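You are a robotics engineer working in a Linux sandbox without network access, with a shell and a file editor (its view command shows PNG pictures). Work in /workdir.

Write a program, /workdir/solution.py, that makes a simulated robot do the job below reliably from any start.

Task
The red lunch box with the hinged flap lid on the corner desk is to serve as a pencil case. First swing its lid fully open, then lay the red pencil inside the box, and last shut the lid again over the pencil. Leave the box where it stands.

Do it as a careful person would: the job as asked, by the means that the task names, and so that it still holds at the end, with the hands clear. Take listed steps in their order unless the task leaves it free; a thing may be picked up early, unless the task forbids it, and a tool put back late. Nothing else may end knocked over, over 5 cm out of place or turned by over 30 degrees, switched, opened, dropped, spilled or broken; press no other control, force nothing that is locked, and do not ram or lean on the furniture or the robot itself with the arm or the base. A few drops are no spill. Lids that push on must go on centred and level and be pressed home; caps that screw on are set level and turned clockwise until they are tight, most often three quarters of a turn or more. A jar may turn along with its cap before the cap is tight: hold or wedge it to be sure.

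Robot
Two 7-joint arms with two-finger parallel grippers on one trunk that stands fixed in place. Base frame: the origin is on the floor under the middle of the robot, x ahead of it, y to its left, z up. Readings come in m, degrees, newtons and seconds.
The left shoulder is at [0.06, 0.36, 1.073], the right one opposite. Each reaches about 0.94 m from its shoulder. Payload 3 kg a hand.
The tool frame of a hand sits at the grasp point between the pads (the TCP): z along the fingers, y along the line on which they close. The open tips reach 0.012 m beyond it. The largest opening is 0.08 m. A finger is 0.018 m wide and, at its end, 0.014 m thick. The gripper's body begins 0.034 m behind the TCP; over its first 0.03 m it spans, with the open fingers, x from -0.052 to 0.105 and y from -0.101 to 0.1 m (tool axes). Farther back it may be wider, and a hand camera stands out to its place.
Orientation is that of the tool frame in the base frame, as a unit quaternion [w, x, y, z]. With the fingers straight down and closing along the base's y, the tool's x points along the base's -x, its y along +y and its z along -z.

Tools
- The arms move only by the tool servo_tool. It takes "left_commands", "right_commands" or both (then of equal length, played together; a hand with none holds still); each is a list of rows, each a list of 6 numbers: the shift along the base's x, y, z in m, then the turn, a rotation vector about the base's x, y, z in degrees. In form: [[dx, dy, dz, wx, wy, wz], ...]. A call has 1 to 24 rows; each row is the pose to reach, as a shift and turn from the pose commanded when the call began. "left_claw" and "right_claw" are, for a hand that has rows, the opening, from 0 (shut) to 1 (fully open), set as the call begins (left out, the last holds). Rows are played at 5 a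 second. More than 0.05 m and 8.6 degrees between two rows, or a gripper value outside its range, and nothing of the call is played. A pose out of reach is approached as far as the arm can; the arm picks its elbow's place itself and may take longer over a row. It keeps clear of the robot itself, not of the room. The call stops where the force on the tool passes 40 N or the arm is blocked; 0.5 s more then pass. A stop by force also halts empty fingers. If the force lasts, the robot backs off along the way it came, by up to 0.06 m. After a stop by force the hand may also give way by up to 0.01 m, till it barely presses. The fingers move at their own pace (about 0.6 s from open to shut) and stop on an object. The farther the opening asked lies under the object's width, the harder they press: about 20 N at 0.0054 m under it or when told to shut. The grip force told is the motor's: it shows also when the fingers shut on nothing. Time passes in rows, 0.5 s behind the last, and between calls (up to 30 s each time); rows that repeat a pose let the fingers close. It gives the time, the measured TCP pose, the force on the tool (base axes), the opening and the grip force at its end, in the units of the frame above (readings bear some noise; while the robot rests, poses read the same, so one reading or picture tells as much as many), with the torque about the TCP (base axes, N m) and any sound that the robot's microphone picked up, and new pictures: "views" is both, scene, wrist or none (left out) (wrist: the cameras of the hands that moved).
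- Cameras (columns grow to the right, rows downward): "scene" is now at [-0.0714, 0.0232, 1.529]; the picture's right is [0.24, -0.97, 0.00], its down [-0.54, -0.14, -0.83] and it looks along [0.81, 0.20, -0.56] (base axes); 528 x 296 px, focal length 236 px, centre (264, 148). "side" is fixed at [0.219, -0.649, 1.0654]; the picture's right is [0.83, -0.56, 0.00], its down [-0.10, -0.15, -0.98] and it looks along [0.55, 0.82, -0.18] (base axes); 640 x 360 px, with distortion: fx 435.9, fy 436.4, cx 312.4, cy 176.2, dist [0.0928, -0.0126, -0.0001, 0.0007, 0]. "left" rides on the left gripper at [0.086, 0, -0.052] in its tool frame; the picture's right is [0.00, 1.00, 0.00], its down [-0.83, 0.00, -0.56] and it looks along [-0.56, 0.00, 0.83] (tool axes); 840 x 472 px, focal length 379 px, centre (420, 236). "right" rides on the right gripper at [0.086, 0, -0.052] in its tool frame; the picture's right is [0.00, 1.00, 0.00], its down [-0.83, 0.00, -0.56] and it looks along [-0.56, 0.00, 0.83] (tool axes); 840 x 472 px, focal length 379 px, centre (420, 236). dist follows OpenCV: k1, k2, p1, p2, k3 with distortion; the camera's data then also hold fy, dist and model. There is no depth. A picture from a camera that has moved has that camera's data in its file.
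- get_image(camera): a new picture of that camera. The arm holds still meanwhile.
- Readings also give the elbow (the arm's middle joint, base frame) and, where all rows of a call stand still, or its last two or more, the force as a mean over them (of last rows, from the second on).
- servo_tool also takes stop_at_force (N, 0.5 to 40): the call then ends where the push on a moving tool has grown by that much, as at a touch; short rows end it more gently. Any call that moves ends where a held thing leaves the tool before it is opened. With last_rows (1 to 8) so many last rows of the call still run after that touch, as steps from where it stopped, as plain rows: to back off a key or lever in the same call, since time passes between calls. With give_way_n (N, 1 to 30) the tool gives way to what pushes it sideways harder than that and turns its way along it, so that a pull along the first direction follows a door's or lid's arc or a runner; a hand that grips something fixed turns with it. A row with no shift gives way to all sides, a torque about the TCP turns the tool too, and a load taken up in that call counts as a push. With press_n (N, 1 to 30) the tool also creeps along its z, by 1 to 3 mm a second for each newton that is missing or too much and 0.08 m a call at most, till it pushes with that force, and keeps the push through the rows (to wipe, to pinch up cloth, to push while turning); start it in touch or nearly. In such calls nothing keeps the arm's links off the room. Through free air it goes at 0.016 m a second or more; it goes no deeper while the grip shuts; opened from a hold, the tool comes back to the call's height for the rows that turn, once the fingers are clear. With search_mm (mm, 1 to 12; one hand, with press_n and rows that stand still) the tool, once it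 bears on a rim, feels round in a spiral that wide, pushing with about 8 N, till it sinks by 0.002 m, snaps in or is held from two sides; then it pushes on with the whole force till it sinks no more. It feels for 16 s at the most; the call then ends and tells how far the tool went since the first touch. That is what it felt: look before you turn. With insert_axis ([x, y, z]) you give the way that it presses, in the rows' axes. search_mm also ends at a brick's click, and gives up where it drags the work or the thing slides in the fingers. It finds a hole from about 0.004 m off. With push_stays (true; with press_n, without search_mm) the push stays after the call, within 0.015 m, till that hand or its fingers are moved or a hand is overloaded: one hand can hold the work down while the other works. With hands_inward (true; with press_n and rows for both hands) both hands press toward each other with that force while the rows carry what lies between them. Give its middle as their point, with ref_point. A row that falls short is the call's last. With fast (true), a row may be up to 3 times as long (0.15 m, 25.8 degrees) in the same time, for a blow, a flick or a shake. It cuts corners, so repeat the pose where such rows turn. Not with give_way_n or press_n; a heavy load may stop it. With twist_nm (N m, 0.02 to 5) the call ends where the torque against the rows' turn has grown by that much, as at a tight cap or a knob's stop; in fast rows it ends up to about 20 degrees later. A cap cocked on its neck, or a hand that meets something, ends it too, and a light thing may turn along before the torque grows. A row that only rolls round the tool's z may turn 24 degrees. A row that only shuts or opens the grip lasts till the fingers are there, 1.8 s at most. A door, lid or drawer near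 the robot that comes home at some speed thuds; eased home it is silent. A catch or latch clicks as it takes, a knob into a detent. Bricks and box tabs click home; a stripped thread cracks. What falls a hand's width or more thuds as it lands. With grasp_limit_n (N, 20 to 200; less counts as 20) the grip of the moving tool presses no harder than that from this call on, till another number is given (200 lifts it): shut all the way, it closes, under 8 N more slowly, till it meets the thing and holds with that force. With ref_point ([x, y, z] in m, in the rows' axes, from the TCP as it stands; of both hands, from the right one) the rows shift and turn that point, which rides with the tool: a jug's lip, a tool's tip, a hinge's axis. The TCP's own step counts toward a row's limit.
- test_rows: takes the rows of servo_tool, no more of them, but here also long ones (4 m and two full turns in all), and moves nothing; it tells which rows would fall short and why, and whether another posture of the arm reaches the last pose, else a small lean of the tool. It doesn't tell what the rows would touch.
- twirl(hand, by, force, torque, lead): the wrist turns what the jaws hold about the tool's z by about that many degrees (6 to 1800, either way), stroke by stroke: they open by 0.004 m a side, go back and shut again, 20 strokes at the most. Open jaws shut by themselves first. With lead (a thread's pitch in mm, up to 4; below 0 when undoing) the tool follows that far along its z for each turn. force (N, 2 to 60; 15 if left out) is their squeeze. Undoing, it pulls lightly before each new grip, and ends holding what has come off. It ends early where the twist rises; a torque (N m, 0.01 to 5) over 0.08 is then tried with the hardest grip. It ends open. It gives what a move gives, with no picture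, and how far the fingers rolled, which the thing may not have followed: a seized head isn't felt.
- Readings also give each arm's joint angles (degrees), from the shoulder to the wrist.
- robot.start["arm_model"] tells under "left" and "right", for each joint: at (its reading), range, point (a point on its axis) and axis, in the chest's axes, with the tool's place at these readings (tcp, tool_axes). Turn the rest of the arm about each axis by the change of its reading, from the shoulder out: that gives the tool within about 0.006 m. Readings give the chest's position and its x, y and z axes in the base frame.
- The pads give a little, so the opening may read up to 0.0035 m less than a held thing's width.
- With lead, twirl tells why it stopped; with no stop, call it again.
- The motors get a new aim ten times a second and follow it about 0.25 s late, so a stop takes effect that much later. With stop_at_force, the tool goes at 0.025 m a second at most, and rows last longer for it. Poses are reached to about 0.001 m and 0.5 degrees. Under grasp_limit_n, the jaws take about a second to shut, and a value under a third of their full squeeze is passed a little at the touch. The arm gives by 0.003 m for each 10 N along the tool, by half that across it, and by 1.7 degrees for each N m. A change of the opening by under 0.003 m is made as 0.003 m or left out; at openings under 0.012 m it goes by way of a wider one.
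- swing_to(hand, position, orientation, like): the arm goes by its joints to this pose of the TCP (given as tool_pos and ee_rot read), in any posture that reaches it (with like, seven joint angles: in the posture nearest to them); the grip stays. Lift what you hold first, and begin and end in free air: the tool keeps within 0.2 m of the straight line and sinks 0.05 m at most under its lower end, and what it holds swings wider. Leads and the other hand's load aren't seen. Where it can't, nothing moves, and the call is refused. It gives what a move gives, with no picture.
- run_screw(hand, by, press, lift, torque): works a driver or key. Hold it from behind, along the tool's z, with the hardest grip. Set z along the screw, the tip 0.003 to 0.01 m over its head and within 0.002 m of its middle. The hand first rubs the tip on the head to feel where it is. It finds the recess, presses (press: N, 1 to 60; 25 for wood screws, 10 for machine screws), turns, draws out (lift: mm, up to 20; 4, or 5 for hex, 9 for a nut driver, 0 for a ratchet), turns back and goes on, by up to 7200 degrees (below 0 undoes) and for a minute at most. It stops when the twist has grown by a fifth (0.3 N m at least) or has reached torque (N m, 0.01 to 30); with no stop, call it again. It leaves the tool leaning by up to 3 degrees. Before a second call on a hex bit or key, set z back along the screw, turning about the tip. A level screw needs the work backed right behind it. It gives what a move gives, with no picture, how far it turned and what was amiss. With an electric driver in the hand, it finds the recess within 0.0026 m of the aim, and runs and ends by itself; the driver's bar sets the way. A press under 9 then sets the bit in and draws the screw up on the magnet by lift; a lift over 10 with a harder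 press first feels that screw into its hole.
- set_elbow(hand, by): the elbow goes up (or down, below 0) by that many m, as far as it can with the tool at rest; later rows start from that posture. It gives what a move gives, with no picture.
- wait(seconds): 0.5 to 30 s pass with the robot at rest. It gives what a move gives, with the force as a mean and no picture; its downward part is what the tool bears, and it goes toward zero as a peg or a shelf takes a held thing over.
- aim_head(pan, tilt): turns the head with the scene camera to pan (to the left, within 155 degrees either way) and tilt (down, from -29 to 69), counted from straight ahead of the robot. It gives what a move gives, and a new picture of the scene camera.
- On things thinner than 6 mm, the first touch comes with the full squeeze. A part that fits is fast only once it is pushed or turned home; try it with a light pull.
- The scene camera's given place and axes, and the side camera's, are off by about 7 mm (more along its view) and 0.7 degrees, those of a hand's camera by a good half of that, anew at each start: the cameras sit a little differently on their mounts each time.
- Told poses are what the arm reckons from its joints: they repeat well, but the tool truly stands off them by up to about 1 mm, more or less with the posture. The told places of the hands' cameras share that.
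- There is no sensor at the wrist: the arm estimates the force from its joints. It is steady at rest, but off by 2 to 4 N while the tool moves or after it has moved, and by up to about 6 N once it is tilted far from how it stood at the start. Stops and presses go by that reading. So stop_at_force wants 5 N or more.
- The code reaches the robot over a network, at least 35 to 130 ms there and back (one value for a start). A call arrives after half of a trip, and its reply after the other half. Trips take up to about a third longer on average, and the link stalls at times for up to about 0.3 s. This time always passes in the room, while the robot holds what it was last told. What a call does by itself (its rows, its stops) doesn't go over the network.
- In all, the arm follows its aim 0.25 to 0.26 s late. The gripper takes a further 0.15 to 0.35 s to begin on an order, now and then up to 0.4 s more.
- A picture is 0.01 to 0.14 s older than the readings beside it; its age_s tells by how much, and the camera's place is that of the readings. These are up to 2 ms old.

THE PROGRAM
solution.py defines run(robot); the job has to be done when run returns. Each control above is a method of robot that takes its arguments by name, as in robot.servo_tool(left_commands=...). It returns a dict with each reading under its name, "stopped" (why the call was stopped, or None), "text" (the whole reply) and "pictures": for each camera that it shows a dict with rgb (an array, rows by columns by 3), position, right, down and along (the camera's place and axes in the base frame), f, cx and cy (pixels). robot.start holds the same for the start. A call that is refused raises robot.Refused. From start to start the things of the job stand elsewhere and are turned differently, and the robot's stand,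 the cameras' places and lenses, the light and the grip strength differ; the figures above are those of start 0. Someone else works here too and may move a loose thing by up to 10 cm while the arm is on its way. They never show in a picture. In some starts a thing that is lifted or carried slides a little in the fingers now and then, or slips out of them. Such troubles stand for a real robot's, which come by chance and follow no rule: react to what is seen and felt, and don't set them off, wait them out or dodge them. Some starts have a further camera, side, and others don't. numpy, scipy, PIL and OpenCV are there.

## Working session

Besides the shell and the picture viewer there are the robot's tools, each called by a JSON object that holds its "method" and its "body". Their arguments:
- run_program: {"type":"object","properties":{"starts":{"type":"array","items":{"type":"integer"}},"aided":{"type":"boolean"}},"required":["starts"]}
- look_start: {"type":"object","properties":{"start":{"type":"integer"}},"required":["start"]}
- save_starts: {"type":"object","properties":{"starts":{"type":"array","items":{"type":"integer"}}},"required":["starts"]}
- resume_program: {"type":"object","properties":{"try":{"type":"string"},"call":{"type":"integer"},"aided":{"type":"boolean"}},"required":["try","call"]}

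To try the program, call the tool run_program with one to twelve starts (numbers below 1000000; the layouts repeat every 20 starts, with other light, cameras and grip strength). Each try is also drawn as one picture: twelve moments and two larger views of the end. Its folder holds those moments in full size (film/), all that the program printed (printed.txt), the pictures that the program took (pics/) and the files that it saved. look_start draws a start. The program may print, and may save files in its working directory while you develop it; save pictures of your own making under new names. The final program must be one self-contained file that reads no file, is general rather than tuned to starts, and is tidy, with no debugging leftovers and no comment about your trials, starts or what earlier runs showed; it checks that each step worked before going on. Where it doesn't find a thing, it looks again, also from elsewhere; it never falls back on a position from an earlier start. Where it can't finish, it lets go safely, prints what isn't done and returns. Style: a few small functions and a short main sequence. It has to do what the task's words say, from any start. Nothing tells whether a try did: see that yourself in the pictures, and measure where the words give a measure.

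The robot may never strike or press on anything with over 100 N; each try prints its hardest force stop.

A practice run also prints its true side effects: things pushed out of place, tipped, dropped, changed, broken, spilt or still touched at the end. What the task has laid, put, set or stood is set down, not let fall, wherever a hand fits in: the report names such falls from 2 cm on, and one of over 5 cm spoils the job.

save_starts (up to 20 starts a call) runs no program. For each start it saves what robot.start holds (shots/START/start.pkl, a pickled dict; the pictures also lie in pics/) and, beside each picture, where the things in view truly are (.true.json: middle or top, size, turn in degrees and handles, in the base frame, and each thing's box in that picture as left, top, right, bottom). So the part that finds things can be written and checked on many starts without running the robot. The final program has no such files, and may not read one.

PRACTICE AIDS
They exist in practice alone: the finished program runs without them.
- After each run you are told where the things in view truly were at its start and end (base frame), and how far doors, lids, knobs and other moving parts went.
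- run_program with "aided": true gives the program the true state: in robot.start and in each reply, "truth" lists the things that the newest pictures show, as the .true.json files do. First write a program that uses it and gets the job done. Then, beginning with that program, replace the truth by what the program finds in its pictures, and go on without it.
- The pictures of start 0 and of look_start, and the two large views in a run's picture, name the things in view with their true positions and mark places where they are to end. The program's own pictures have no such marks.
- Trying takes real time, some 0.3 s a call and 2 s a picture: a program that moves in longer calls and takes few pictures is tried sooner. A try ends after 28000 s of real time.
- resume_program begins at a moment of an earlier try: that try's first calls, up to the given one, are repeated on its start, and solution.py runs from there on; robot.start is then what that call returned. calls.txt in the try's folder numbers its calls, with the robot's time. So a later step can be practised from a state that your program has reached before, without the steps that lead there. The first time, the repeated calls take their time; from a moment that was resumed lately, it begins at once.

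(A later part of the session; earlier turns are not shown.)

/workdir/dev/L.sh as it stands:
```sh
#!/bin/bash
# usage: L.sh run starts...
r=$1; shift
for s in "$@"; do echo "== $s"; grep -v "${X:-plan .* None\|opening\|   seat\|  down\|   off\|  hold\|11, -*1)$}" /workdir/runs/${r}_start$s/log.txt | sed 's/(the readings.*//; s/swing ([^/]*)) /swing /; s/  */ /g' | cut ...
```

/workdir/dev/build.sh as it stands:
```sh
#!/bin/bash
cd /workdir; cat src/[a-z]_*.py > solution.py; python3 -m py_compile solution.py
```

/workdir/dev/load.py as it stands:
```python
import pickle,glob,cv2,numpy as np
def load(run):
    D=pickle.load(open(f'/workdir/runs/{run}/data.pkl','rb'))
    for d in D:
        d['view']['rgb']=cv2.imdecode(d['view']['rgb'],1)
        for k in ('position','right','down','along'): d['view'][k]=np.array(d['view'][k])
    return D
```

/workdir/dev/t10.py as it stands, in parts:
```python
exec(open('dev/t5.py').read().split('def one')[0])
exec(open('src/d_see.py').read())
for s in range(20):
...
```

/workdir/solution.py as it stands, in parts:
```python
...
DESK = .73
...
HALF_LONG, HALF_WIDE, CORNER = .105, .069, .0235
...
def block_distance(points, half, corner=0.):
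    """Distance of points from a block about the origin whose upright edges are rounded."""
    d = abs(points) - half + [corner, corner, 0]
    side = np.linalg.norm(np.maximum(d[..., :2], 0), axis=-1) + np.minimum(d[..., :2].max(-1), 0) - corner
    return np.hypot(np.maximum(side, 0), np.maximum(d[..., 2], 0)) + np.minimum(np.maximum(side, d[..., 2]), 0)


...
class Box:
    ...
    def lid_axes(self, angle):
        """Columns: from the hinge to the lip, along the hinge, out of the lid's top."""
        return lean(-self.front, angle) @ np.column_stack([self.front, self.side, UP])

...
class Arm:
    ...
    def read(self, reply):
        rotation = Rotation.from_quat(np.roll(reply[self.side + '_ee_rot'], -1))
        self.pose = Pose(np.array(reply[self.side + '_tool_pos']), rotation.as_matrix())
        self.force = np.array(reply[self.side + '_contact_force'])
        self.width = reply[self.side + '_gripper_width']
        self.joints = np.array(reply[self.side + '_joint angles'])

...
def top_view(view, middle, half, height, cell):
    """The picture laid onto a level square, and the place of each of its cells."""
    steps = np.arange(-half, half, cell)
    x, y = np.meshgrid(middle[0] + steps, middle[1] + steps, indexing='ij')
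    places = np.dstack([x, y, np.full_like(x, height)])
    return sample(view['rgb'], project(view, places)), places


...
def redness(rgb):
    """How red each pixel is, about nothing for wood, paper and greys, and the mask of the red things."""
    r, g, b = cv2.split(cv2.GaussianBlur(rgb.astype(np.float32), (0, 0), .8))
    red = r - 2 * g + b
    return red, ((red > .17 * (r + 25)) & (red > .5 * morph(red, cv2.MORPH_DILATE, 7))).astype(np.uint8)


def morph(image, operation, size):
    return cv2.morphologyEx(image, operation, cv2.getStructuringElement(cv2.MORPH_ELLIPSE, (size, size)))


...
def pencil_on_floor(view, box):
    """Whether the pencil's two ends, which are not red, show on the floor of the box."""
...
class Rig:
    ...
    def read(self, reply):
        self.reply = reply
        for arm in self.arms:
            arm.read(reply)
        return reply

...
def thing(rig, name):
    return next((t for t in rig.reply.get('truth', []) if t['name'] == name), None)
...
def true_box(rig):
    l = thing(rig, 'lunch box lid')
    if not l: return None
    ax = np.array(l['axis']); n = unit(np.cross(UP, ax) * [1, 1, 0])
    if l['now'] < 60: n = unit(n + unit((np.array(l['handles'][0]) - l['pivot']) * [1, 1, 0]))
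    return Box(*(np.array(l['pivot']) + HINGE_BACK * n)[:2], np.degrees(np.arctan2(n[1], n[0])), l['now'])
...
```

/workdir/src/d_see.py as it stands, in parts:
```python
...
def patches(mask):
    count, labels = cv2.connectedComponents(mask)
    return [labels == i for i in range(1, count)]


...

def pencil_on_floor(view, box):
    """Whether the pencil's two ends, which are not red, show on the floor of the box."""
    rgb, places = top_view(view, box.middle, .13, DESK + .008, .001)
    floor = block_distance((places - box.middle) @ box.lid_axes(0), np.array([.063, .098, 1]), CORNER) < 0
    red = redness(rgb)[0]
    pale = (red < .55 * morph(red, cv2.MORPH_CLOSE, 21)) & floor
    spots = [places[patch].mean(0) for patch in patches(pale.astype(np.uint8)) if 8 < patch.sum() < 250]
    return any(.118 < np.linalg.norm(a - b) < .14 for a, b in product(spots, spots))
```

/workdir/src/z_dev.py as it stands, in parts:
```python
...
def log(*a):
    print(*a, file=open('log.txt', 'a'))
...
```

{"method": "run_program", "body": {"starts": [64,61,62,65,66,67,69,73,74,76,79,60], "aided": true}}

```text
start 64: the program ran to its end; ended at 383 s after 206 calls; force stops 0; side effects: none; picture: runs/078_start64/film.png
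truly, at the start (base frame, m): lunch box lid middle [0.786, -0.193, 0.797], turned to -0.0 degrees (shut 0.0, open 105.0); pencil middle [0.761, 0.075, 0.734], turned 92.0 degrees; circuit sketch middle [0.707, 0.064, 0.73], its own corners [[0.599, 0.082, 0.73], [0.681, -0.042, 0.73], [0.814, 0.046, 0.73], [0.733, 0.17, 0.731]], 100% lying open
truly, at the end (base frame, m): lunch box lid middle [0.786, -0.192, 0.797], turned to -0.0 degrees (shut 0.0, open 105.0); pencil middle [0.758, -0.196, 0.738], turned 102.0 degrees; lunch box top [0.789, -0.192, 0.734], turned -78.0 degrees
truly, parts that move: lunch box lid turns from 0 (shut) to 105 (open) degrees: -0 at the start, -0 to 105 on the way, -0 at the end; silver first monitor turns from 0 (shut) to 25 (open) degrees: 0 at the start, 0 to 0 on the way, 0 at the end; office chair seat turns from 0 (shut) to 360 (open) degrees: -0 at the start, -0 to -0 on the way, -0 at the end
Once more: the right hand was stopped on its way.

start 61: the program ran to its end; ended at 308 s after 176 calls; force stops 0; side effects: none; picture: runs/078_start61/film.png
truly, at the start (base frame, m): lunch box lid middle [0.865, -0.106, 0.797], turned to -0.0 degrees (shut 0.0, open 105.0); pencil middle [0.752, 0.128, 0.734], turned -142.0 degrees
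truly, at the end (base frame, m): lunch box lid middle [0.866, -0.099, 0.797], turned to -0.0 degrees (shut 0.0, open 105.0); pencil middle [0.859, -0.121, 0.738], turned 176.0 degrees
truly, parts that move: lunch box lid turns from 0 (shut) to 105 (open) degrees: -0 at the start, -0 to 105 on the way, -0 at the end; office chair seat turns from 0 (shut) to 360 (open) degrees: -0 at the start, -0 to -0 on the way, -0 at the end; silver first monitor turns from 0 (shut) to 25 (open) degrees: 0 at the start, 0 to 0 on the way, 0 at the end

start 62: the program ran to its end; ended at 296 s after 174 calls; force stops 0; side effects: none; picture: runs/078_start62/film.png
truly, at the start (base frame, m): lunch box lid middle [0.753, -0.111, 0.797], turned to -0.0 degrees (shut 0.0, open 105.0); pencil middle [0.744, 0.097, 0.734], turned 57.0 degrees; circuit sketch middle [0.707, 0.114, 0.73], its own corners [[0.599, 0.132, 0.73], [0.681, 0.008, 0.73], [0.814, 0.096, 0.73], [0.733, 0.22, 0.73]], 100% lying open
truly, at the end (base frame, m): lunch box lid middle [0.753, -0.101, 0.797], turned to -0.0 degrees (shut 0.0, open 105.0); pencil middle [0.747, -0.112, 0.738], turned -166.0 degrees
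truly, parts that move: lunch box lid turns from 0 (shut) to 105 (open) degrees: -0 at the start, -0 to 105 on the way, -0 at the end; office chair seat turns from 0 (shut) to 360 (open) degrees: -0 at the start, -0 to -0 on the way, -0 at the end

start 65: the program ran to its end; ended at 239 s after 145 calls; force stops 0; side effects: none; picture: runs/078_start65/film.png
truly, at the start (base frame, m): lunch box lid middle [0.658, 0.058, 0.797], turned to -0.0 degrees (shut 0.0, open 105.0); pencil middle [0.6, 0.327, 0.734], turned 132.0 degrees; circuit sketch middle [0.657, 0.264, 0.73], its own corners [[0.549, 0.282, 0.73], [0.631, 0.158, 0.73], [0.764, 0.246, 0.73], [0.683, 0.37, 0.73]], 100% lying open; memory card box middle [0.769, 0.431, 0.741], turned 20.0 degrees; coaster middle [0.769, 0.431, 0.732], turned 0.0 degrees; mug cover middle [0.915, 0.279, 0.834], turned 0.0 degrees; fleece wrap middle [0.82, -0.361, 0.79], its own corners [[1.117, -0.441, 0.765], [0.635, -0.087, 0.658], [0.739, -0.347, 0.42], [1.018, -0.483, 0.594]], 17% lying open; mug middle [0.897, 0.282, 0.773], turned 170.0 degrees; lunch box middle [0.658, 0.055, 0.752], turned -180.0 degrees; test wire middle [0.884, 0.284, 0.731]; timing sketch middle [0.712, 0.032, 0.73], its own corners [[0.691, -0.121, 0.73], [0.841, -0.052, 0.73], [0.732, 0.184, 0.73], [0.583, 0.116, 0.73]], 100% lying open
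truly, at the end (base frame, m): lunch box lid middle [0.656, 0.058, 0.797], turned to -0.0 degrees (shut 0.0, open 105.0); pencil middle [0.6, 0.327, 0.734], turned 132.0 degrees; circuit sketch middle [0.657, 0.264, 0.73], its own corners [[0.549, 0.282, 0.73], [0.631, 0.158, 0.73], [0.764, 0.246, 0.73], [0.683, 0.37, 0.73]], 100% lying open
truly, parts that move: lunch box lid turns from 0 (shut) to 105 (open) degrees: -0 at the start, -0 to 105 on the way, -0 at the end

start 66: the program ran to its end; ended at 348 s after 205 calls; force stops 0; side effects: none; picture: runs/078_start66/film.png
truly, at the start (base frame, m): lunch box lid middle [0.635, -0.111, 0.797], turned to -0.0 degrees (shut 0.0, open 105.0); pencil middle [0.602, 0.185, 0.734], turned 76.0 degrees; lunch box middle [0.638, -0.112, 0.752], turned -104.0 degrees; timing sketch middle [0.662, -0.118, 0.73], its own corners [[0.641, -0.271, 0.73], [0.791, -0.202, 0.73], [0.682, 0.034, 0.73], [0.533, -0.035, 0.731]], 100% lying open; circuit sketch middle [0.607, 0.114, 0.73], its own corners [[0.499, 0.132, 0.73], [0.581, 0.008, 0.73], [0.714, 0.096, 0.73], [0.633, 0.22, 0.73]], 100% lying open; memory card box middle [0.719, 0.281, 0.741], turned 20.0 degrees; fleece wrap middle [0.77, -0.511, 0.79], its own corners [[1.067, -0.591, 0.765], [0.585, -0.237, 0.658], [0.689, -0.497, 0.42], [0.968, -0.633, 0.594]], 17% lying open; coaster middle [0.719, 0.281, 0.732], turned 0.0 degrees; mug cover middle [0.865, 0.129, 0.834], turned 0.0 degrees; pen middle [0.871, -0.25, 0.734], turned 0.0 degrees
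truly, at the end (base frame, m): lunch box lid middle [0.639, -0.113, 0.797], turned to -0.0 degrees (shut 0.0, open 105.0); pencil middle [0.601, -0.102, 0.738], turned 80.0 degrees; circuit sketch middle [0.607, 0.114, 0.73], its own corners [[0.499, 0.132, 0.73], [0.58, 0.009, 0.73], [0.714, 0.097, 0.73], [0.633, 0.22, 0.73]], 100% lying open; lunch box middle [0.642, -0.114, 0.752], turned -100.0 degrees; timing sketch middle [0.66, -0.116, 0.73], its own corners [[0.643, -0.269, 0.73], [0.791, -0.196, 0.73], [0.676, 0.037, 0.73], [0.528, -0.036, 0.731]], 100% lying open
truly, parts that move: lunch box lid turns from 0 (shut) to 105 (open) degrees: -0 at the start, -0 to 105 on the way, -0 at the end; office chair seat turns from 0 (shut) to 360 (open) degrees: -0 at the start, -0 to -0 on the way, -0 at the end; silver first monitor turns from 0 (shut) to 25 (open) degrees: 0 at the start, 0 to 0 on the way, 0 at the end

start 67: the program ran to its end; ended at 302 s after 179 calls; force stops 0; side effects: none; picture: runs/078_start67/film.png
truly, at the start (base frame, m): lunch box lid middle [0.715, -0.085, 0.797], turned to -0.0 degrees (shut 0.0, open 105.0); pencil middle [0.77, 0.171, 0.734], turned 103.0 degrees; circuit sketch middle [0.707, 0.164, 0.73], its own corners [[0.599, 0.182, 0.73], [0.681, 0.058, 0.73], [0.814, 0.146, 0.73], [0.733, 0.27, 0.731]], 100% lying open
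truly, at the end (base frame, m): lunch box lid middle [0.713, -0.086, 0.797], turned to -0.0 degrees (shut 0.0, open 105.0); pencil middle [0.711, -0.055, 0.738], turned 175.0 degrees
truly, parts that move: lunch box lid turns from 0 (shut) to 105 (open) degrees: -0 at the start, -0 to 105 on the way, -0 at the end; silver first monitor turns from 0 (shut) to 25 (open) degrees: 0 at the start, 0 to 0 on the way, 0 at the end

start 69: the program ran to its end; ended at 324 s after 182 calls; force stops 0; side effects: none; picture: runs/078_start69/film.png
truly, at the start (base frame, m): lunch box lid middle [0.697, -0.043, 0.797], turned to -0.0 degrees (shut 0.0, open 105.0); pencil middle [0.679, 0.222, 0.734], turned 59.0 degrees; circuit sketch middle [0.657, 0.214, 0.73], its own corners [[0.549, 0.232, 0.73], [0.631, 0.108, 0.73], [0.764, 0.196, 0.73], [0.683, 0.32, 0.731]], 100% lying open; memory card box middle [0.769, 0.381, 0.741], turned 20.0 degrees; coaster middle [0.769, 0.381, 0.732], turned 0.0 degrees; mug cover middle [0.915, 0.229, 0.834], turned 0.0 degrees; lunch box middle [0.699, -0.045, 0.752], turned -134.0 degrees; fleece wrap middle [0.82, -0.411, 0.79], its own corners [[1.117, -0.491, 0.765], [0.635, -0.137, 0.658], [0.739, -0.397, 0.42], [1.018, -0.533, 0.594]], 17% lying open; mug middle [0.897, 0.232, 0.773], turned 170.0 degrees
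truly, at the end (base frame, m): lunch box lid middle [0.703, -0.05, 0.797], turned to -0.0 degrees (shut 0.0, open 105.0); pencil middle [0.68, -0.032, 0.738], turned 48.0 degrees; circuit sketch middle [0.657, 0.214, 0.73], its own corners [[0.549, 0.232, 0.73], [0.63, 0.108, 0.73], [0.764, 0.196, 0.73], [0.683, 0.32, 0.73]], 100% lying open
truly, parts that move: lunch box lid turns from 0 (shut) to 105 (open) degrees: -0 at the start, -0 to 105 on the way, -0 at the end; office chair seat turns from 0 (shut) to 360 (open) degrees: -0 at the start, -0 to -0 on the way, -0 at the end; silver first monitor turns from 0 (shut) to 25 (open) degrees: 0 at the start, 0 to 0 on the way, 0 at the end

start 73: the program ran to its end; ended at 385 s after 212 calls; force stops 0; side effects: none; picture: runs/078_start73/film.png
truly, at the start (base frame, m): lunch box lid middle [0.771, -0.162, 0.797], turned to -0.0 degrees (shut 0.0, open 105.0); pencil middle [0.767, 0.085, 0.734], turned -50.0 degrees; circuit sketch middle [0.707, 0.064, 0.73], its own corners [[0.599, 0.082, 0.73], [0.681, -0.042, 0.73], [0.814, 0.046, 0.73], [0.733, 0.17, 0.731]], 100% lying open; memory card box middle [0.819, 0.231, 0.741], turned 20.0 degrees
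truly, at the end (base frame, m): lunch box lid middle [0.77, -0.156, 0.797], turned to -0.0 degrees (shut 0.0, open 105.0); pencil middle [0.764, -0.184, 0.738], turned -13.0 degrees
truly, parts that move: lunch box lid turns from 0 (shut) to 105 (open) degrees: -0 at the start, -0 to 105 on the way, -0 at the end; office chair seat turns from 0 (shut) to 360 (open) degrees: -0 at the start, -0 to -0 on the way, -0 at the end; silver first monitor turns from 0 (shut) to 25 (open) degrees: 0 at the start, 0 to 0 on the way, 0 at the end

start 74: the program ran to its end; ended at 319 s after 187 calls; force stops 1, the hardest at 40 N; side effects: none; picture: runs/078_start74/film.png
truly, at the start (base frame, m): lunch box lid middle [0.716, -0.044, 0.797], turned to -0.0 degrees (shut 0.0, open 105.0); pencil middle [0.709, 0.283, 0.734], turned -49.0 degrees; lunch box middle [0.715, -0.046, 0.752], turned 150.0 degrees; fleece wrap middle [0.87, -0.411, 0.79], its own corners [[1.167, -0.491, 0.765], [0.685, -0.137, 0.658], [0.789, -0.397, 0.42], [1.068, -0.533, 0.594]], 17% lying open
truly, at the end (base frame, m): lunch box lid middle [0.712, -0.041, 0.797], turned to -0.0 degrees (shut 0.0, open 105.0); pencil middle [0.719, -0.014, 0.738], turned -29.0 degrees; lunch box top [0.711, -0.043, 0.734], turned 152.0 degrees
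truly, parts that move: lunch box lid turns from 0 (shut) to 105 (open) degrees: -0 at the start, -0 to 105 on the way, -0 at the end; silver first monitor turns from 0 (shut) to 25 (open) degrees: 0 at the start, 0 to 0 on the way, 0 at the end

start 76: the program ran to its end; ended at 295 s after 177 calls; force stops 0; side effects: none; picture: runs/078_start76/film.png
truly, at the start (base frame, m): lunch box lid middle [0.716, 0.039, 0.797], turned to -0.0 degrees (shut 0.0, open 105.0); pencil middle [0.71, 0.287, 0.734], turned 149.0 degrees; lunch box middle [0.717, 0.037, 0.752], turned -155.0 degrees; timing sketch middle [0.762, 0.032, 0.73], its own corners [[0.741, -0.121, 0.73], [0.891, -0.052, 0.73], [0.782, 0.184, 0.73], [0.633, 0.115, 0.731]], 100% lying open
truly, at the end (base frame, m): lunch box lid middle [0.72, 0.029, 0.797], turned to -0.0 degrees (shut 0.0, open 105.0); pencil middle [0.699, 0.046, 0.738], turned -151.0 degrees; lunch box top [0.721, 0.026, 0.734], turned -151.0 degrees
truly, parts that move: lunch box lid turns from 0 (shut) to 105 (open) degrees: -0 at the start, -0 to 105 on the way, -0 at the end; silver first monitor turns from 0 (shut) to 25 (open) degrees: 0 at the start, 0 to 0 on the way, 0 at the end

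start 79: the program ran to its end; ended at 340 s after 182 calls; force stops 0; side effects: none; picture: runs/078_start79/film.png
truly, at the start (base frame, m): lunch box lid middle [0.695, -0.105, 0.797], turned to -0.0 degrees (shut 0.0, open 105.0); pencil middle [0.551, 0.116, 0.734], turned -130.0 degrees; circuit sketch middle [0.607, 0.164, 0.73], its own corners [[0.499, 0.182, 0.73], [0.581, 0.058, 0.73], [0.714, 0.146, 0.73], [0.633, 0.27, 0.73]], 100% lying open; mug cover middle [0.865, 0.179, 0.834], turned 0.0 degrees; memory card box middle [0.719, 0.331, 0.741], turned 20.0 degrees; coaster middle [0.719, 0.331, 0.732], turned 0.0 degrees; timing sketch middle [0.662, -0.068, 0.73], its own corners [[0.641, -0.221, 0.73], [0.791, -0.152, 0.73], [0.682, 0.084, 0.73], [0.532, 0.015, 0.731]], 100% lying open; lunch box middle [0.698, -0.105, 0.752], turned -91.0 degrees; mug middle [0.847, 0.182, 0.773], turned 170.0 degrees
truly, at the end (base frame, m): lunch box lid middle [0.705, -0.102, 0.797], turned to -0.0 degrees (shut 0.0, open 105.0); pencil middle [0.677, -0.098, 0.738], turned -93.0 degrees; circuit sketch middle [0.607, 0.164, 0.73], its own corners [[0.499, 0.182, 0.73], [0.58, 0.058, 0.73], [0.714, 0.146, 0.73], [0.633, 0.269, 0.73]], 100% lying open
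truly, parts that move: lunch box lid turns from 0 (shut) to 105 (open) degrees: -0 at the start, -0 to 105 on the way, -0 at the end; office chair seat turns from 0 (shut) to 360 (open) degrees: -0 at the start, -0 to -0 on the way, -0 at the end; silver first monitor turns from 0 (shut) to 25 (open) degrees: 0 at the start, 0 to 0 on the way, 0 at the end

start 60: the program ran to its end; ended at 347 s after 191 calls; force stops 0; side effects: none; picture: runs/078_start60/film.png
truly, at the start (base frame, m): lunch box lid middle [0.753, -0.151, 0.797], turned to -0.0 degrees (shut 0.0, open 105.0); pencil middle [0.686, 0.051, 0.734], turned -30.0 degrees; circuit sketch middle [0.657, 0.114, 0.73], its own corners [[0.549, 0.132, 0.73], [0.631, 0.008, 0.73], [0.764, 0.096, 0.73], [0.683, 0.22, 0.73]], 100% lying open; memory card box middle [0.769, 0.281, 0.741], turned 20.0 degrees; coaster middle [0.769, 0.281, 0.732], turned 0.0 degrees
truly, at the end (base frame, m): lunch box lid middle [0.753, -0.149, 0.797], turned to -0.0 degrees (shut 0.0, open 105.0); pencil middle [0.752, -0.172, 0.738], turned 3.0 degrees; circuit sketch middle [0.657, 0.114, 0.73], its own corners [[0.549, 0.132, 0.73], [0.63, 0.008, 0.73], [0.764, 0.096, 0.73], [0.683, 0.219, 0.73]], 100% lying open
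truly, parts that move: lunch box lid turns from 0 (shut) to 105 (open) degrees: -0 at the start, -0 to 105 on the way, -0 at the end; office chair seat turns from 0 (shut) to 360 (open) degrees: -0 at the start, -0 to -0 on the way, -0 at the end; silver first monitor turns from 0 (shut) to 25 (open) degrees: 0 at the start, 0 to 0 on the way, 0 at the end
```

```bash
cd /workdir; N=70 W=200 dev/L.sh 078 65 64; grep -h -A2 "  ground" runs/078_*/log.txt | tr '\n' ' ' | sed 's/  */ /g; s/ground/\nground/g' | cut -c1-170
```

```text
== 65
corner [0.55 0.634 0.73 ] [0.55846054 0.63607356 0.73 ]
 survey [0.98 0.92] [657.8 55.5 90.8 -0.1] [ 0.5 -0.1 0.5 -0.1]
 here 0.015
 check [-6. 12. 17.]
 plan right 0.025 (34, 10, 7)
 2,-0/-0/0/-0.0 8,3/0/0/0.1 13,7/2/0/0.1 18,12/-0/5/2.6 0.0594 ((2.6, [0.661, -0.014, 0.775]), (-177.0, 0))
 survey [0.98] [656.2 57.2 92.8 2.4] [ 0.3 -0.1 0.4 -0.2]
 here 0.023
 plan right 0.023 (0, 1)
 check [-10. -1. 9.]
 swing 70/14/-0,0 70/25/-0,1 70/36/-0,0 70/48/-0,1 70/59/-1,1 70/70/-2,-0 70/81/-1,1 70/92/-2,1 70/104/-0,1 ((105.0, [0.66, -0.014, 0.775]), (-177.0, 0))
 survey [0.12 0.95 0.95] [655.7 56.9 93.4 104.7] [-0. 0.8 0.6 -0.3]
 here 0.023
 plan right 0.023 (0, 1)
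 check [-10. -6. -2.]
 swing 70/94/1,-0 70/83/1,-0 70/72/1,-1 70/60/-0,-1 70/48/-0,-1 70/37/-0,-1 70/25/-0,-2 70/14/-1,-1 70/3/-0,-1 ((2.6, [0.66, -0.015, 0.775]), (-176.0, 0))
 survey [0.96 0.96 0.41] [655.6 56.7 94.2 2.3] [ 0.8 -0.3 0.4 -0.3]
 survey [0.98] [655.6 56.8 94.2 2.4] [ 0.9 -0.4 0.4 -0.2]
 plan left 0.03 (180, 12)
 press 0.0 [-1.1 0.2 9. ] 0.8183 ((-0.0, [0.661, -0.016, 0.775]), (-177.0, 0), 'heard: click')
 survey [1.] [656.3 56.1 93.6 -0.2] [ 0.1 -0.5 0.3 -0.2]
== 64
corner [0.571 0.438 0.73 ] [0.6105422 0.43598314 0.73 ]
 survey [0.98 0.87] [ 789.5 -191.4 193.5 0.2] [-0.8 -0.9 0.1 0.2]
 here -0.07
 room 0.012 [0.035 0. ]
 plan right 0.03 (1, 0, 15)
 slide [ 755. -199. 193.] [3.1 0.2 2.3] 0.8197 ((-0.0, [0.826, -0.183, 0.775]), (-76.0, 0))
 survey [0.97] [ 757.1 -199.7 194. 0.4] [-0.1 -0.3 0.2 0.4]
 here 0.015
 check [ 3. 9. 11.]
 plan left 0.024 (34, 10, 7)
 3,-0/-0/-0/-0.0 8,-0/1/0/0.0 12,5/4/-1/0.1 16,9/8/-1/0.2 20,13/1/6/3.2 0.0588 ((3.2, [0.83, -0.188, 0.775]), (-79.0, 0))
 survey [0.97] [ 760.3 -198.5 190.9 2.9] [-0. 0.1 -0. 0.3]
 here 0.02
 plan right 0.023 (0, 0, -32, 1)
 check [-3. 2. 7.]
 swing 47/12/-3,0 44/22/-9,0 44/33/-9,1 41/44/-9,0 41/55/-9,0 37/67/-9,1 37/74/-9,1 33/93/-8,0 30/105/-6,-0 ((105.0, [0.835, -0.185, 0.775]), (-80.0, 0))
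 survey [0.1 0.88 0.88] [ 765. -196.1 189.6 104.4] [-0.1 -1. -0.1 -0.6]
 plan right 0.004 (16, 0, 0, 0.96, array([ 0.2, -1. , 0. ]))
 pencil [0.758 0.071 0.734] [2. 3. 0.] ([0.761, 0.075, 0.734], 92.0, 0)
 ground 1.0 [ 1.7 -0.7 7.5]
 clear 2.0 [ 0.9 -0.9 0.6]
 survey [0.07 0.89 0.89] [ 765.3 -195.4 189.7 104.6] [-0.5 -1.5 -0.1 -0.4]
 here 0.015
 plan right 0.015 (0, 18, -30, 1)
 check [-3. 2. 9.]
 !! None ['right hand out of reach, approached as far as the arm can: row 2 (row 2: joint 6 at its end (1 is at the shoulder); short by 0.005 m and 1.0 degrees)']
FAILED the right hand was stopped on its way
 !! None ['right hand out of reach, approached as far as the arm can: row 3 (row 3: joint 6 at its end (1 is at the shoulder); short by 0.007 m and 0.0 degrees)']
 survey [0.99 0.49 0.49] [ 767.5 -197.2 190.2 2.8] [-0.5 -0.4 -0. 0.2]
 survey [0.98] [ 767.2 -196.9 190.2 2.5] [-0.2 -0.7 -0.1 -0.1]
 plan right 0.03 (270, 12)
 press 0.0 [3.9 1. 8.6] 0.8183 ((-0.0, [0.842, -0.184, 0.776]), (-80.0, ''), 'heard: click')
 survey [0.98] [ 770.1 -196.6 190.2 -0.1] [ 0.1 -0.1 0. -0.1]
 plan right 0.03 (1, 0, 15)
 slide [ 789. -191. 193.] [-2.5 -1.9 5.8] 0.8196 ((-0.0, [0.858, -0.176, 0.775]), (-78.0, ''))
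 survey [0.99] [ 789.3 -191.3 192.5 0.1] [-0.6 0.3 0.2 0.1]
 
ground -0.3 [-0.6 -3.7 6.2] clear 1.5 [-0.5 -1.6 0.7] hold 0.0068 [-0.5 -1.7 0.7] ([0.686, 0.051, 0.734], -30.0, 0) -- 
ground 0.4 [-1.1 -0.3 4.4] clear 1.5 [-0.8 0. -1.4] hold 0.0072 [-0.7 0.1 -1.3] ([0.756, 0.124, 0.734], -139.0, 1) -- 
ground -0.6 [-2.6 1.6 7.9] clear 0.5 [-1.1 0.9 1.9] hold 0.006 [-1.5 0.8 2.2] ([0.739, 0.096, 0.735], 106.0, 32) -- 
ground 1.0 [ 1.7 -0.7 7.5] clear 2.0 [ 0.9 -0.9 0.6] hold 0.007 [ 1.1 -0.8 0.1] ([0.759, 0.075, 0.734], 92.0, 0) -- 
ground -0.2 [-0.7 1.1 5.9] clear 1.9 [-0.6 1. 0.6] hold 0.007 [-0.4 0.8 0.8] ([0.606, 0.184, 0.734], 76.0, 0) -- 
ground -0.4 [2. 0.7 4.7] clear 1.3 [ 1.4 0. -1.6] hold 0.007 [ 1.4 0. -1.6] ([0.777, 0.173, 0.734], 103.0, 0) -- 
ground -0.1 [-0.7 0.4 6.1] clear 1.0 [0. 1. 0.6] hold 0.007 [-0.9 -0.8 -1. ] ([0.681, 0.22, 0.734], 59.0, 0) -- 
ground -0.2 [-0.3 0.4 5.9] clear 0.6 [-0.2 1.6 0. ] hold 0.007 [-0.3 1.7 -0.1] ([0.765, 0.084, 0.734], -48.0, 0) -- 
ground -0.4 [ 0.8 -2.7 7.4] clear 0.7 [ 1.9 -1.5 2.6] hold 0.007 [ 2. -1.4 2.6] ([0.693, 0.129, 0.734], 2.0, 0) -- 
ground -0.4 [-1.3 -0.7 9.6] clear 0.8 [-0.4 -0.3 1.1] hold 0.0071 [-0.8 -0.4 1.1] ([0.71, 0.284, 0.734], -49.0, 0) -- 
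ground 0.2 [ 0.6 -0.2 10. ] clear 1.3 [2.7 0. 1.7] hold 0.007 [2.7 0.1 1.6] ([0.711, 0.287, 0.734], 150.0, 0) -- 
ground -0.5 [-1.8 0.9 8.5] clear 0.4 [-0.1 -0.3 0.9] hold 0.007 [-1.3 -2.2 0. ] ([0.554, 0.114, 0.734], -131.0, 0) 
```

```bash
cd /workdir; cat > dev/t3.py <<'E'
exec(open('/workdir/solution.py').read()); exec(open('/workdir/dev/load.py').read())
import sys
def spots(view, box):
    rgb, places = top_view(view, box.middle, .13, DESK + .008, .001)
    floor = block_distance((places - box.middle) @ box.lid_axes(0), np.array([.063, .098, 1]), CORNER) < 0
    red = redness(rgb)[0]
    pale = (red < .55 * morph(red, cv2.MORPH_CLOSE, 21)) & floor
    o=rgb.copy(); o[pale]=(0,255,0)
    return rgb,o
rows=[]
for run in ('078_start65','078_start67'):
    D=load(run); ims=[]
    for d in D:
        if d['box'][3]>100 and d['truth']:
            b=true_box(type('R',(),dict(reply=dict(truth=d['truth']))))
            if b is None or b.angle<100: continue
            r=pencil_on_floor(d['view'],b); print(run,d['cam'],r); a,o=spots(d['view'],b); ims.append(np.vstack([a,o]))
    rows.append(np.hstack(ims[:3] if run.endswith('65') else ims[-4:-1]))
cv2.imwrite('dev/m.jpg',cv2.resize(np.hstack(rows)[...,::-1],None,fx=1,fy=1))
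E
python3 dev/t3.py
```

```text
078_start65 right True
078_start65 right False
078_start65 right False
078_start65 right False
078_start67 right False
078_start67 right False
078_start67 right False
078_start67 left False
078_start67 left False
078_start67 right True
078_start67 right True
078_start67 right True
078_start67 right False
```

View /workdir/dev/m.jpg

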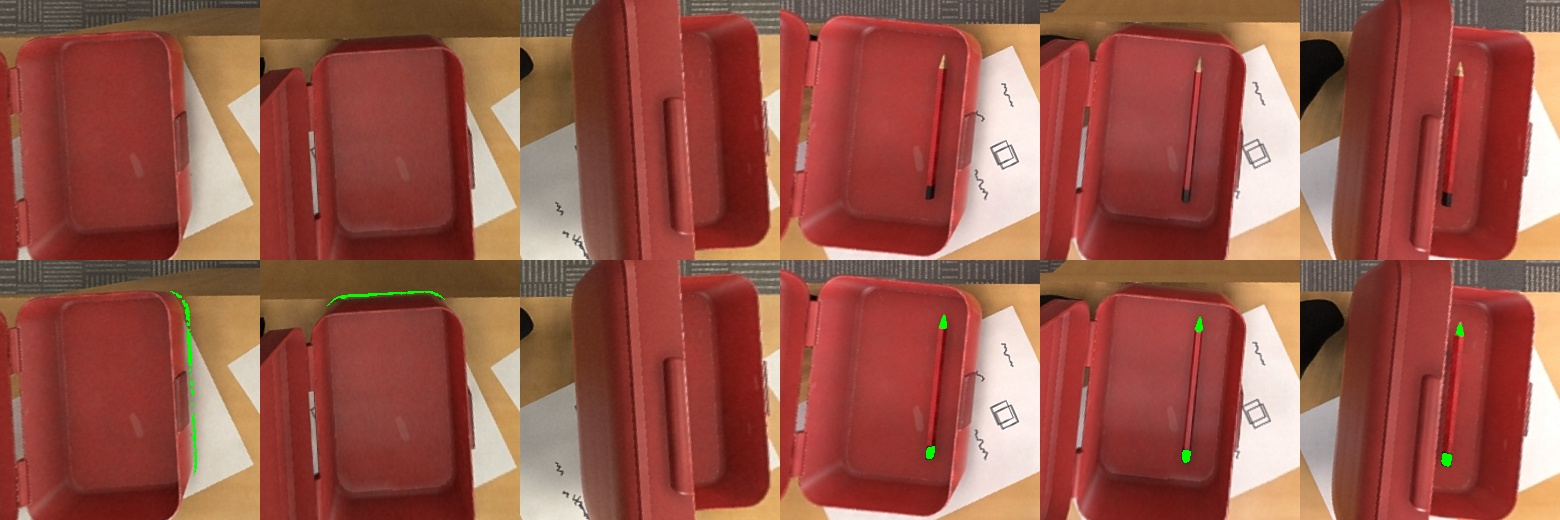

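```bash
cd /workdir; python3 - <<'E'
p='src/d_see.py'; s=open(p).read()
s=s[:s.index("def pencil_on_floor(")]+'''def pencil_on_floor(view, box):
    """Whether the pencil's pale point and dark end show, the right distance apart, on the red floor of the box."""
    rgb, places = top_view(view, box.middle, .13, DESK + .008, .001)
    floor = block_distance((places - box.middle) @ box.lid_axes(0), np.array([.063, .098, 1]), CORNER) < 0
    red = redness(rgb)[0]
    around = morph(red, cv2.MORPH_CLOSE, 21)
    holes = (red < .55 * around) & (around > .5 * np.median(red[floor])) & floor
    spots = [patch for patch in patches(holes.astype(np.uint8)) if 8 < patch.sum() < 250]
    return any(.118 < np.linalg.norm(places[point].mean(0) - places[end].mean(0)) < .14 and rgb[point].mean() > 1.5 * rgb[end].mean()
               for point, end in product(spots, spots))
'''
open(p,'w').write(s)
E
bash dev/build.sh; cat > dev/t3.py <<'E'
exec(open('/workdir/solution.py').read()); exec(open('/workdir/dev/load.py').read())
import os
from multiprocessing import Pool
def f(run):
    D=load(run); out=''
    for d in D:
        if not d['truth']: continue
        R=type('R',(),dict(reply=dict(truth=d['truth']))); b=true_box(R); p=thing(R,'pencil')
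        if b is None or b.angle<100 or np.linalg.norm(d['view']['position']-b.middle)<.33: continue
        ins=p is not None and np.linalg.norm(np.array(p['centre'])-b.middle)<.08
        r=pencil_on_floor(d['view'],b); out+={(1,1):'Y',(1,0):'m',(0,1):'F',(0,0):'.'}[int(ins),int(r)]
    return run+' '+out
runs=[r.split('/')[-2] for r in sorted(glob.glob('/workdir/runs/07[2-9]*/data.pkl'))]
with Pool(2) as p: print(*p.map(f,runs),sep='\n')
E
export OMP_NUM_THREADS=1; python3 dev/t3.py
```

```text
072_start20 .....mYY
072_start22 .....YYY
072_start24 
072_start26 .....YYY
072_start28 .....YYY
072_start30 .....YYm
072_start34 .....YYY
072_start39 .....YYY
073_start40 
073_start44 ....YYY..mYYmYY
073_start45 ....FYYYm
073_start48 ....YYY
076_start40 ....mYY
076_start43 .....YYYYYYYYYYYYYYYYYYYYYYYYYYYYYY
076_start44 ....YYYYYYYYYYYYYYYYYYYYYYYYYYYYYY
076_start55 .....YYYYYYYYYYYYYYYYYYYYYYYYYYYYYY
077_start31 .....mYYY
077_start32 ....YYYY
077_start50 .....YYm
077_start58 .....YYm
077_start63 .....YYY
077_start64 ....YYYYmmmm
077_start75 .....YYY
077_start77 .....YYYY
078_start60 ....YYY
078_start61 ....YYYY
078_start62 .....mYY
078_start64 ....YYY
078_start65 ....
078_start66 ....YYY
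078_start67 ....FYYYm
078_start69 ....YYY
078_start73 .........mYYY
078_start74 .....YYY
078_start76 .....YYY
078_start79 ....YYY
```

```bash
cd /workdir; cat > dev/t4.py <<'E'
exec(open('/workdir/solution.py').read()); exec(open('/workdir/dev/load.py').read())
ims=[]
for run in ('073_start45','078_start67'):
  for d in load(run):
    if not d['truth']: continue
    R=type('R',(),dict(reply=dict(truth=d['truth']))); b=true_box(R); p=thing(R,'pencil')
    if b is None or b.angle<100: continue
    ins=p is not None and np.linalg.norm(np.array(p['centre'])-b.middle)<.08
    if not ins and pencil_on_floor(d['view'],b):
        print(d['cam'],d['view']['position']); ims.append(np.hstack([cv2.resize(d['view']['rgb'],(463,260)),top_view(d['view'], b.middle, .13, DESK + .008, .001)[0][:260,:260]]))
cv2.imwrite('dev/m.jpg',np.hstack(ims)[...,::-1])
E
python3 dev/t4.py
```

```text
left [0.5482 0.3904 0.876 ]
left [0.7507 0.2505 0.8759]
```

View /workdir/dev/m.jpg

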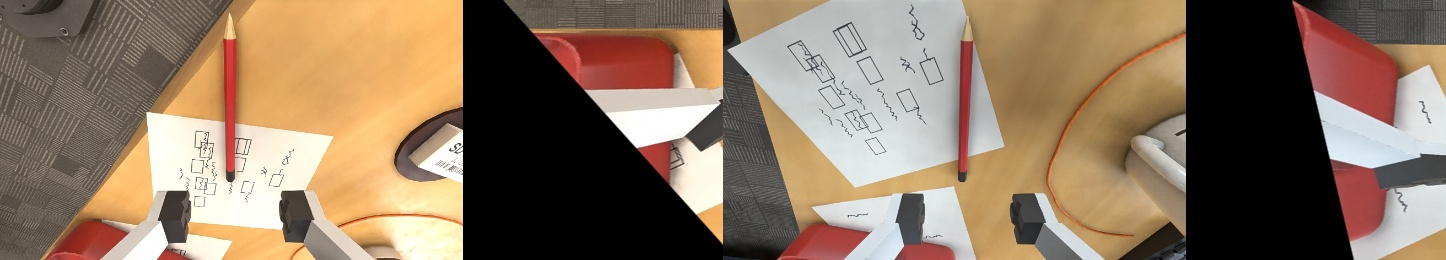

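```bash
cd /workdir; python3 - <<'E'
import glob,re,numpy as np
sh,aj=[],[]
for f in sorted(glob.glob('runs/07[3-8]*/log.txt')):
    home=None; L=[l for l in open(f)]
    for i,l in enumerate(L):
        if 'survey' in l and not (i+1<len(L) and 'survey' in L[i+1]):
            v=re.findall(r'\[([^\]]*)\]',l)
            if len(v)<3: continue
            a=float(v[1].split()[3]); t=a-float(v[2].split()[3])
            if home is None: home=a; continue
            if abs(t)<.3: sh.append(a-home)
            elif t<10: aj.append((a-home,t))
print('shut',len(sh),np.round(np.percentile(sh,(0,5,50,95,100)),1),np.std(sh)); aj=np.array(aj)
print('ajar',len(aj),np.round(np.percentile(aj,(0,5,50,95,100),axis=0).T,1),aj[:,0].std())
E
```

```text
shut 54 [-0.6 -0.4 -0.1  0.2  0.4] 0.21942686286812776
ajar 82 [[1.8 2.1 2.6 2.9 3.4]
 [2.5 2.6 2.6 2.6 2.6]] 0.2613742112120744
```

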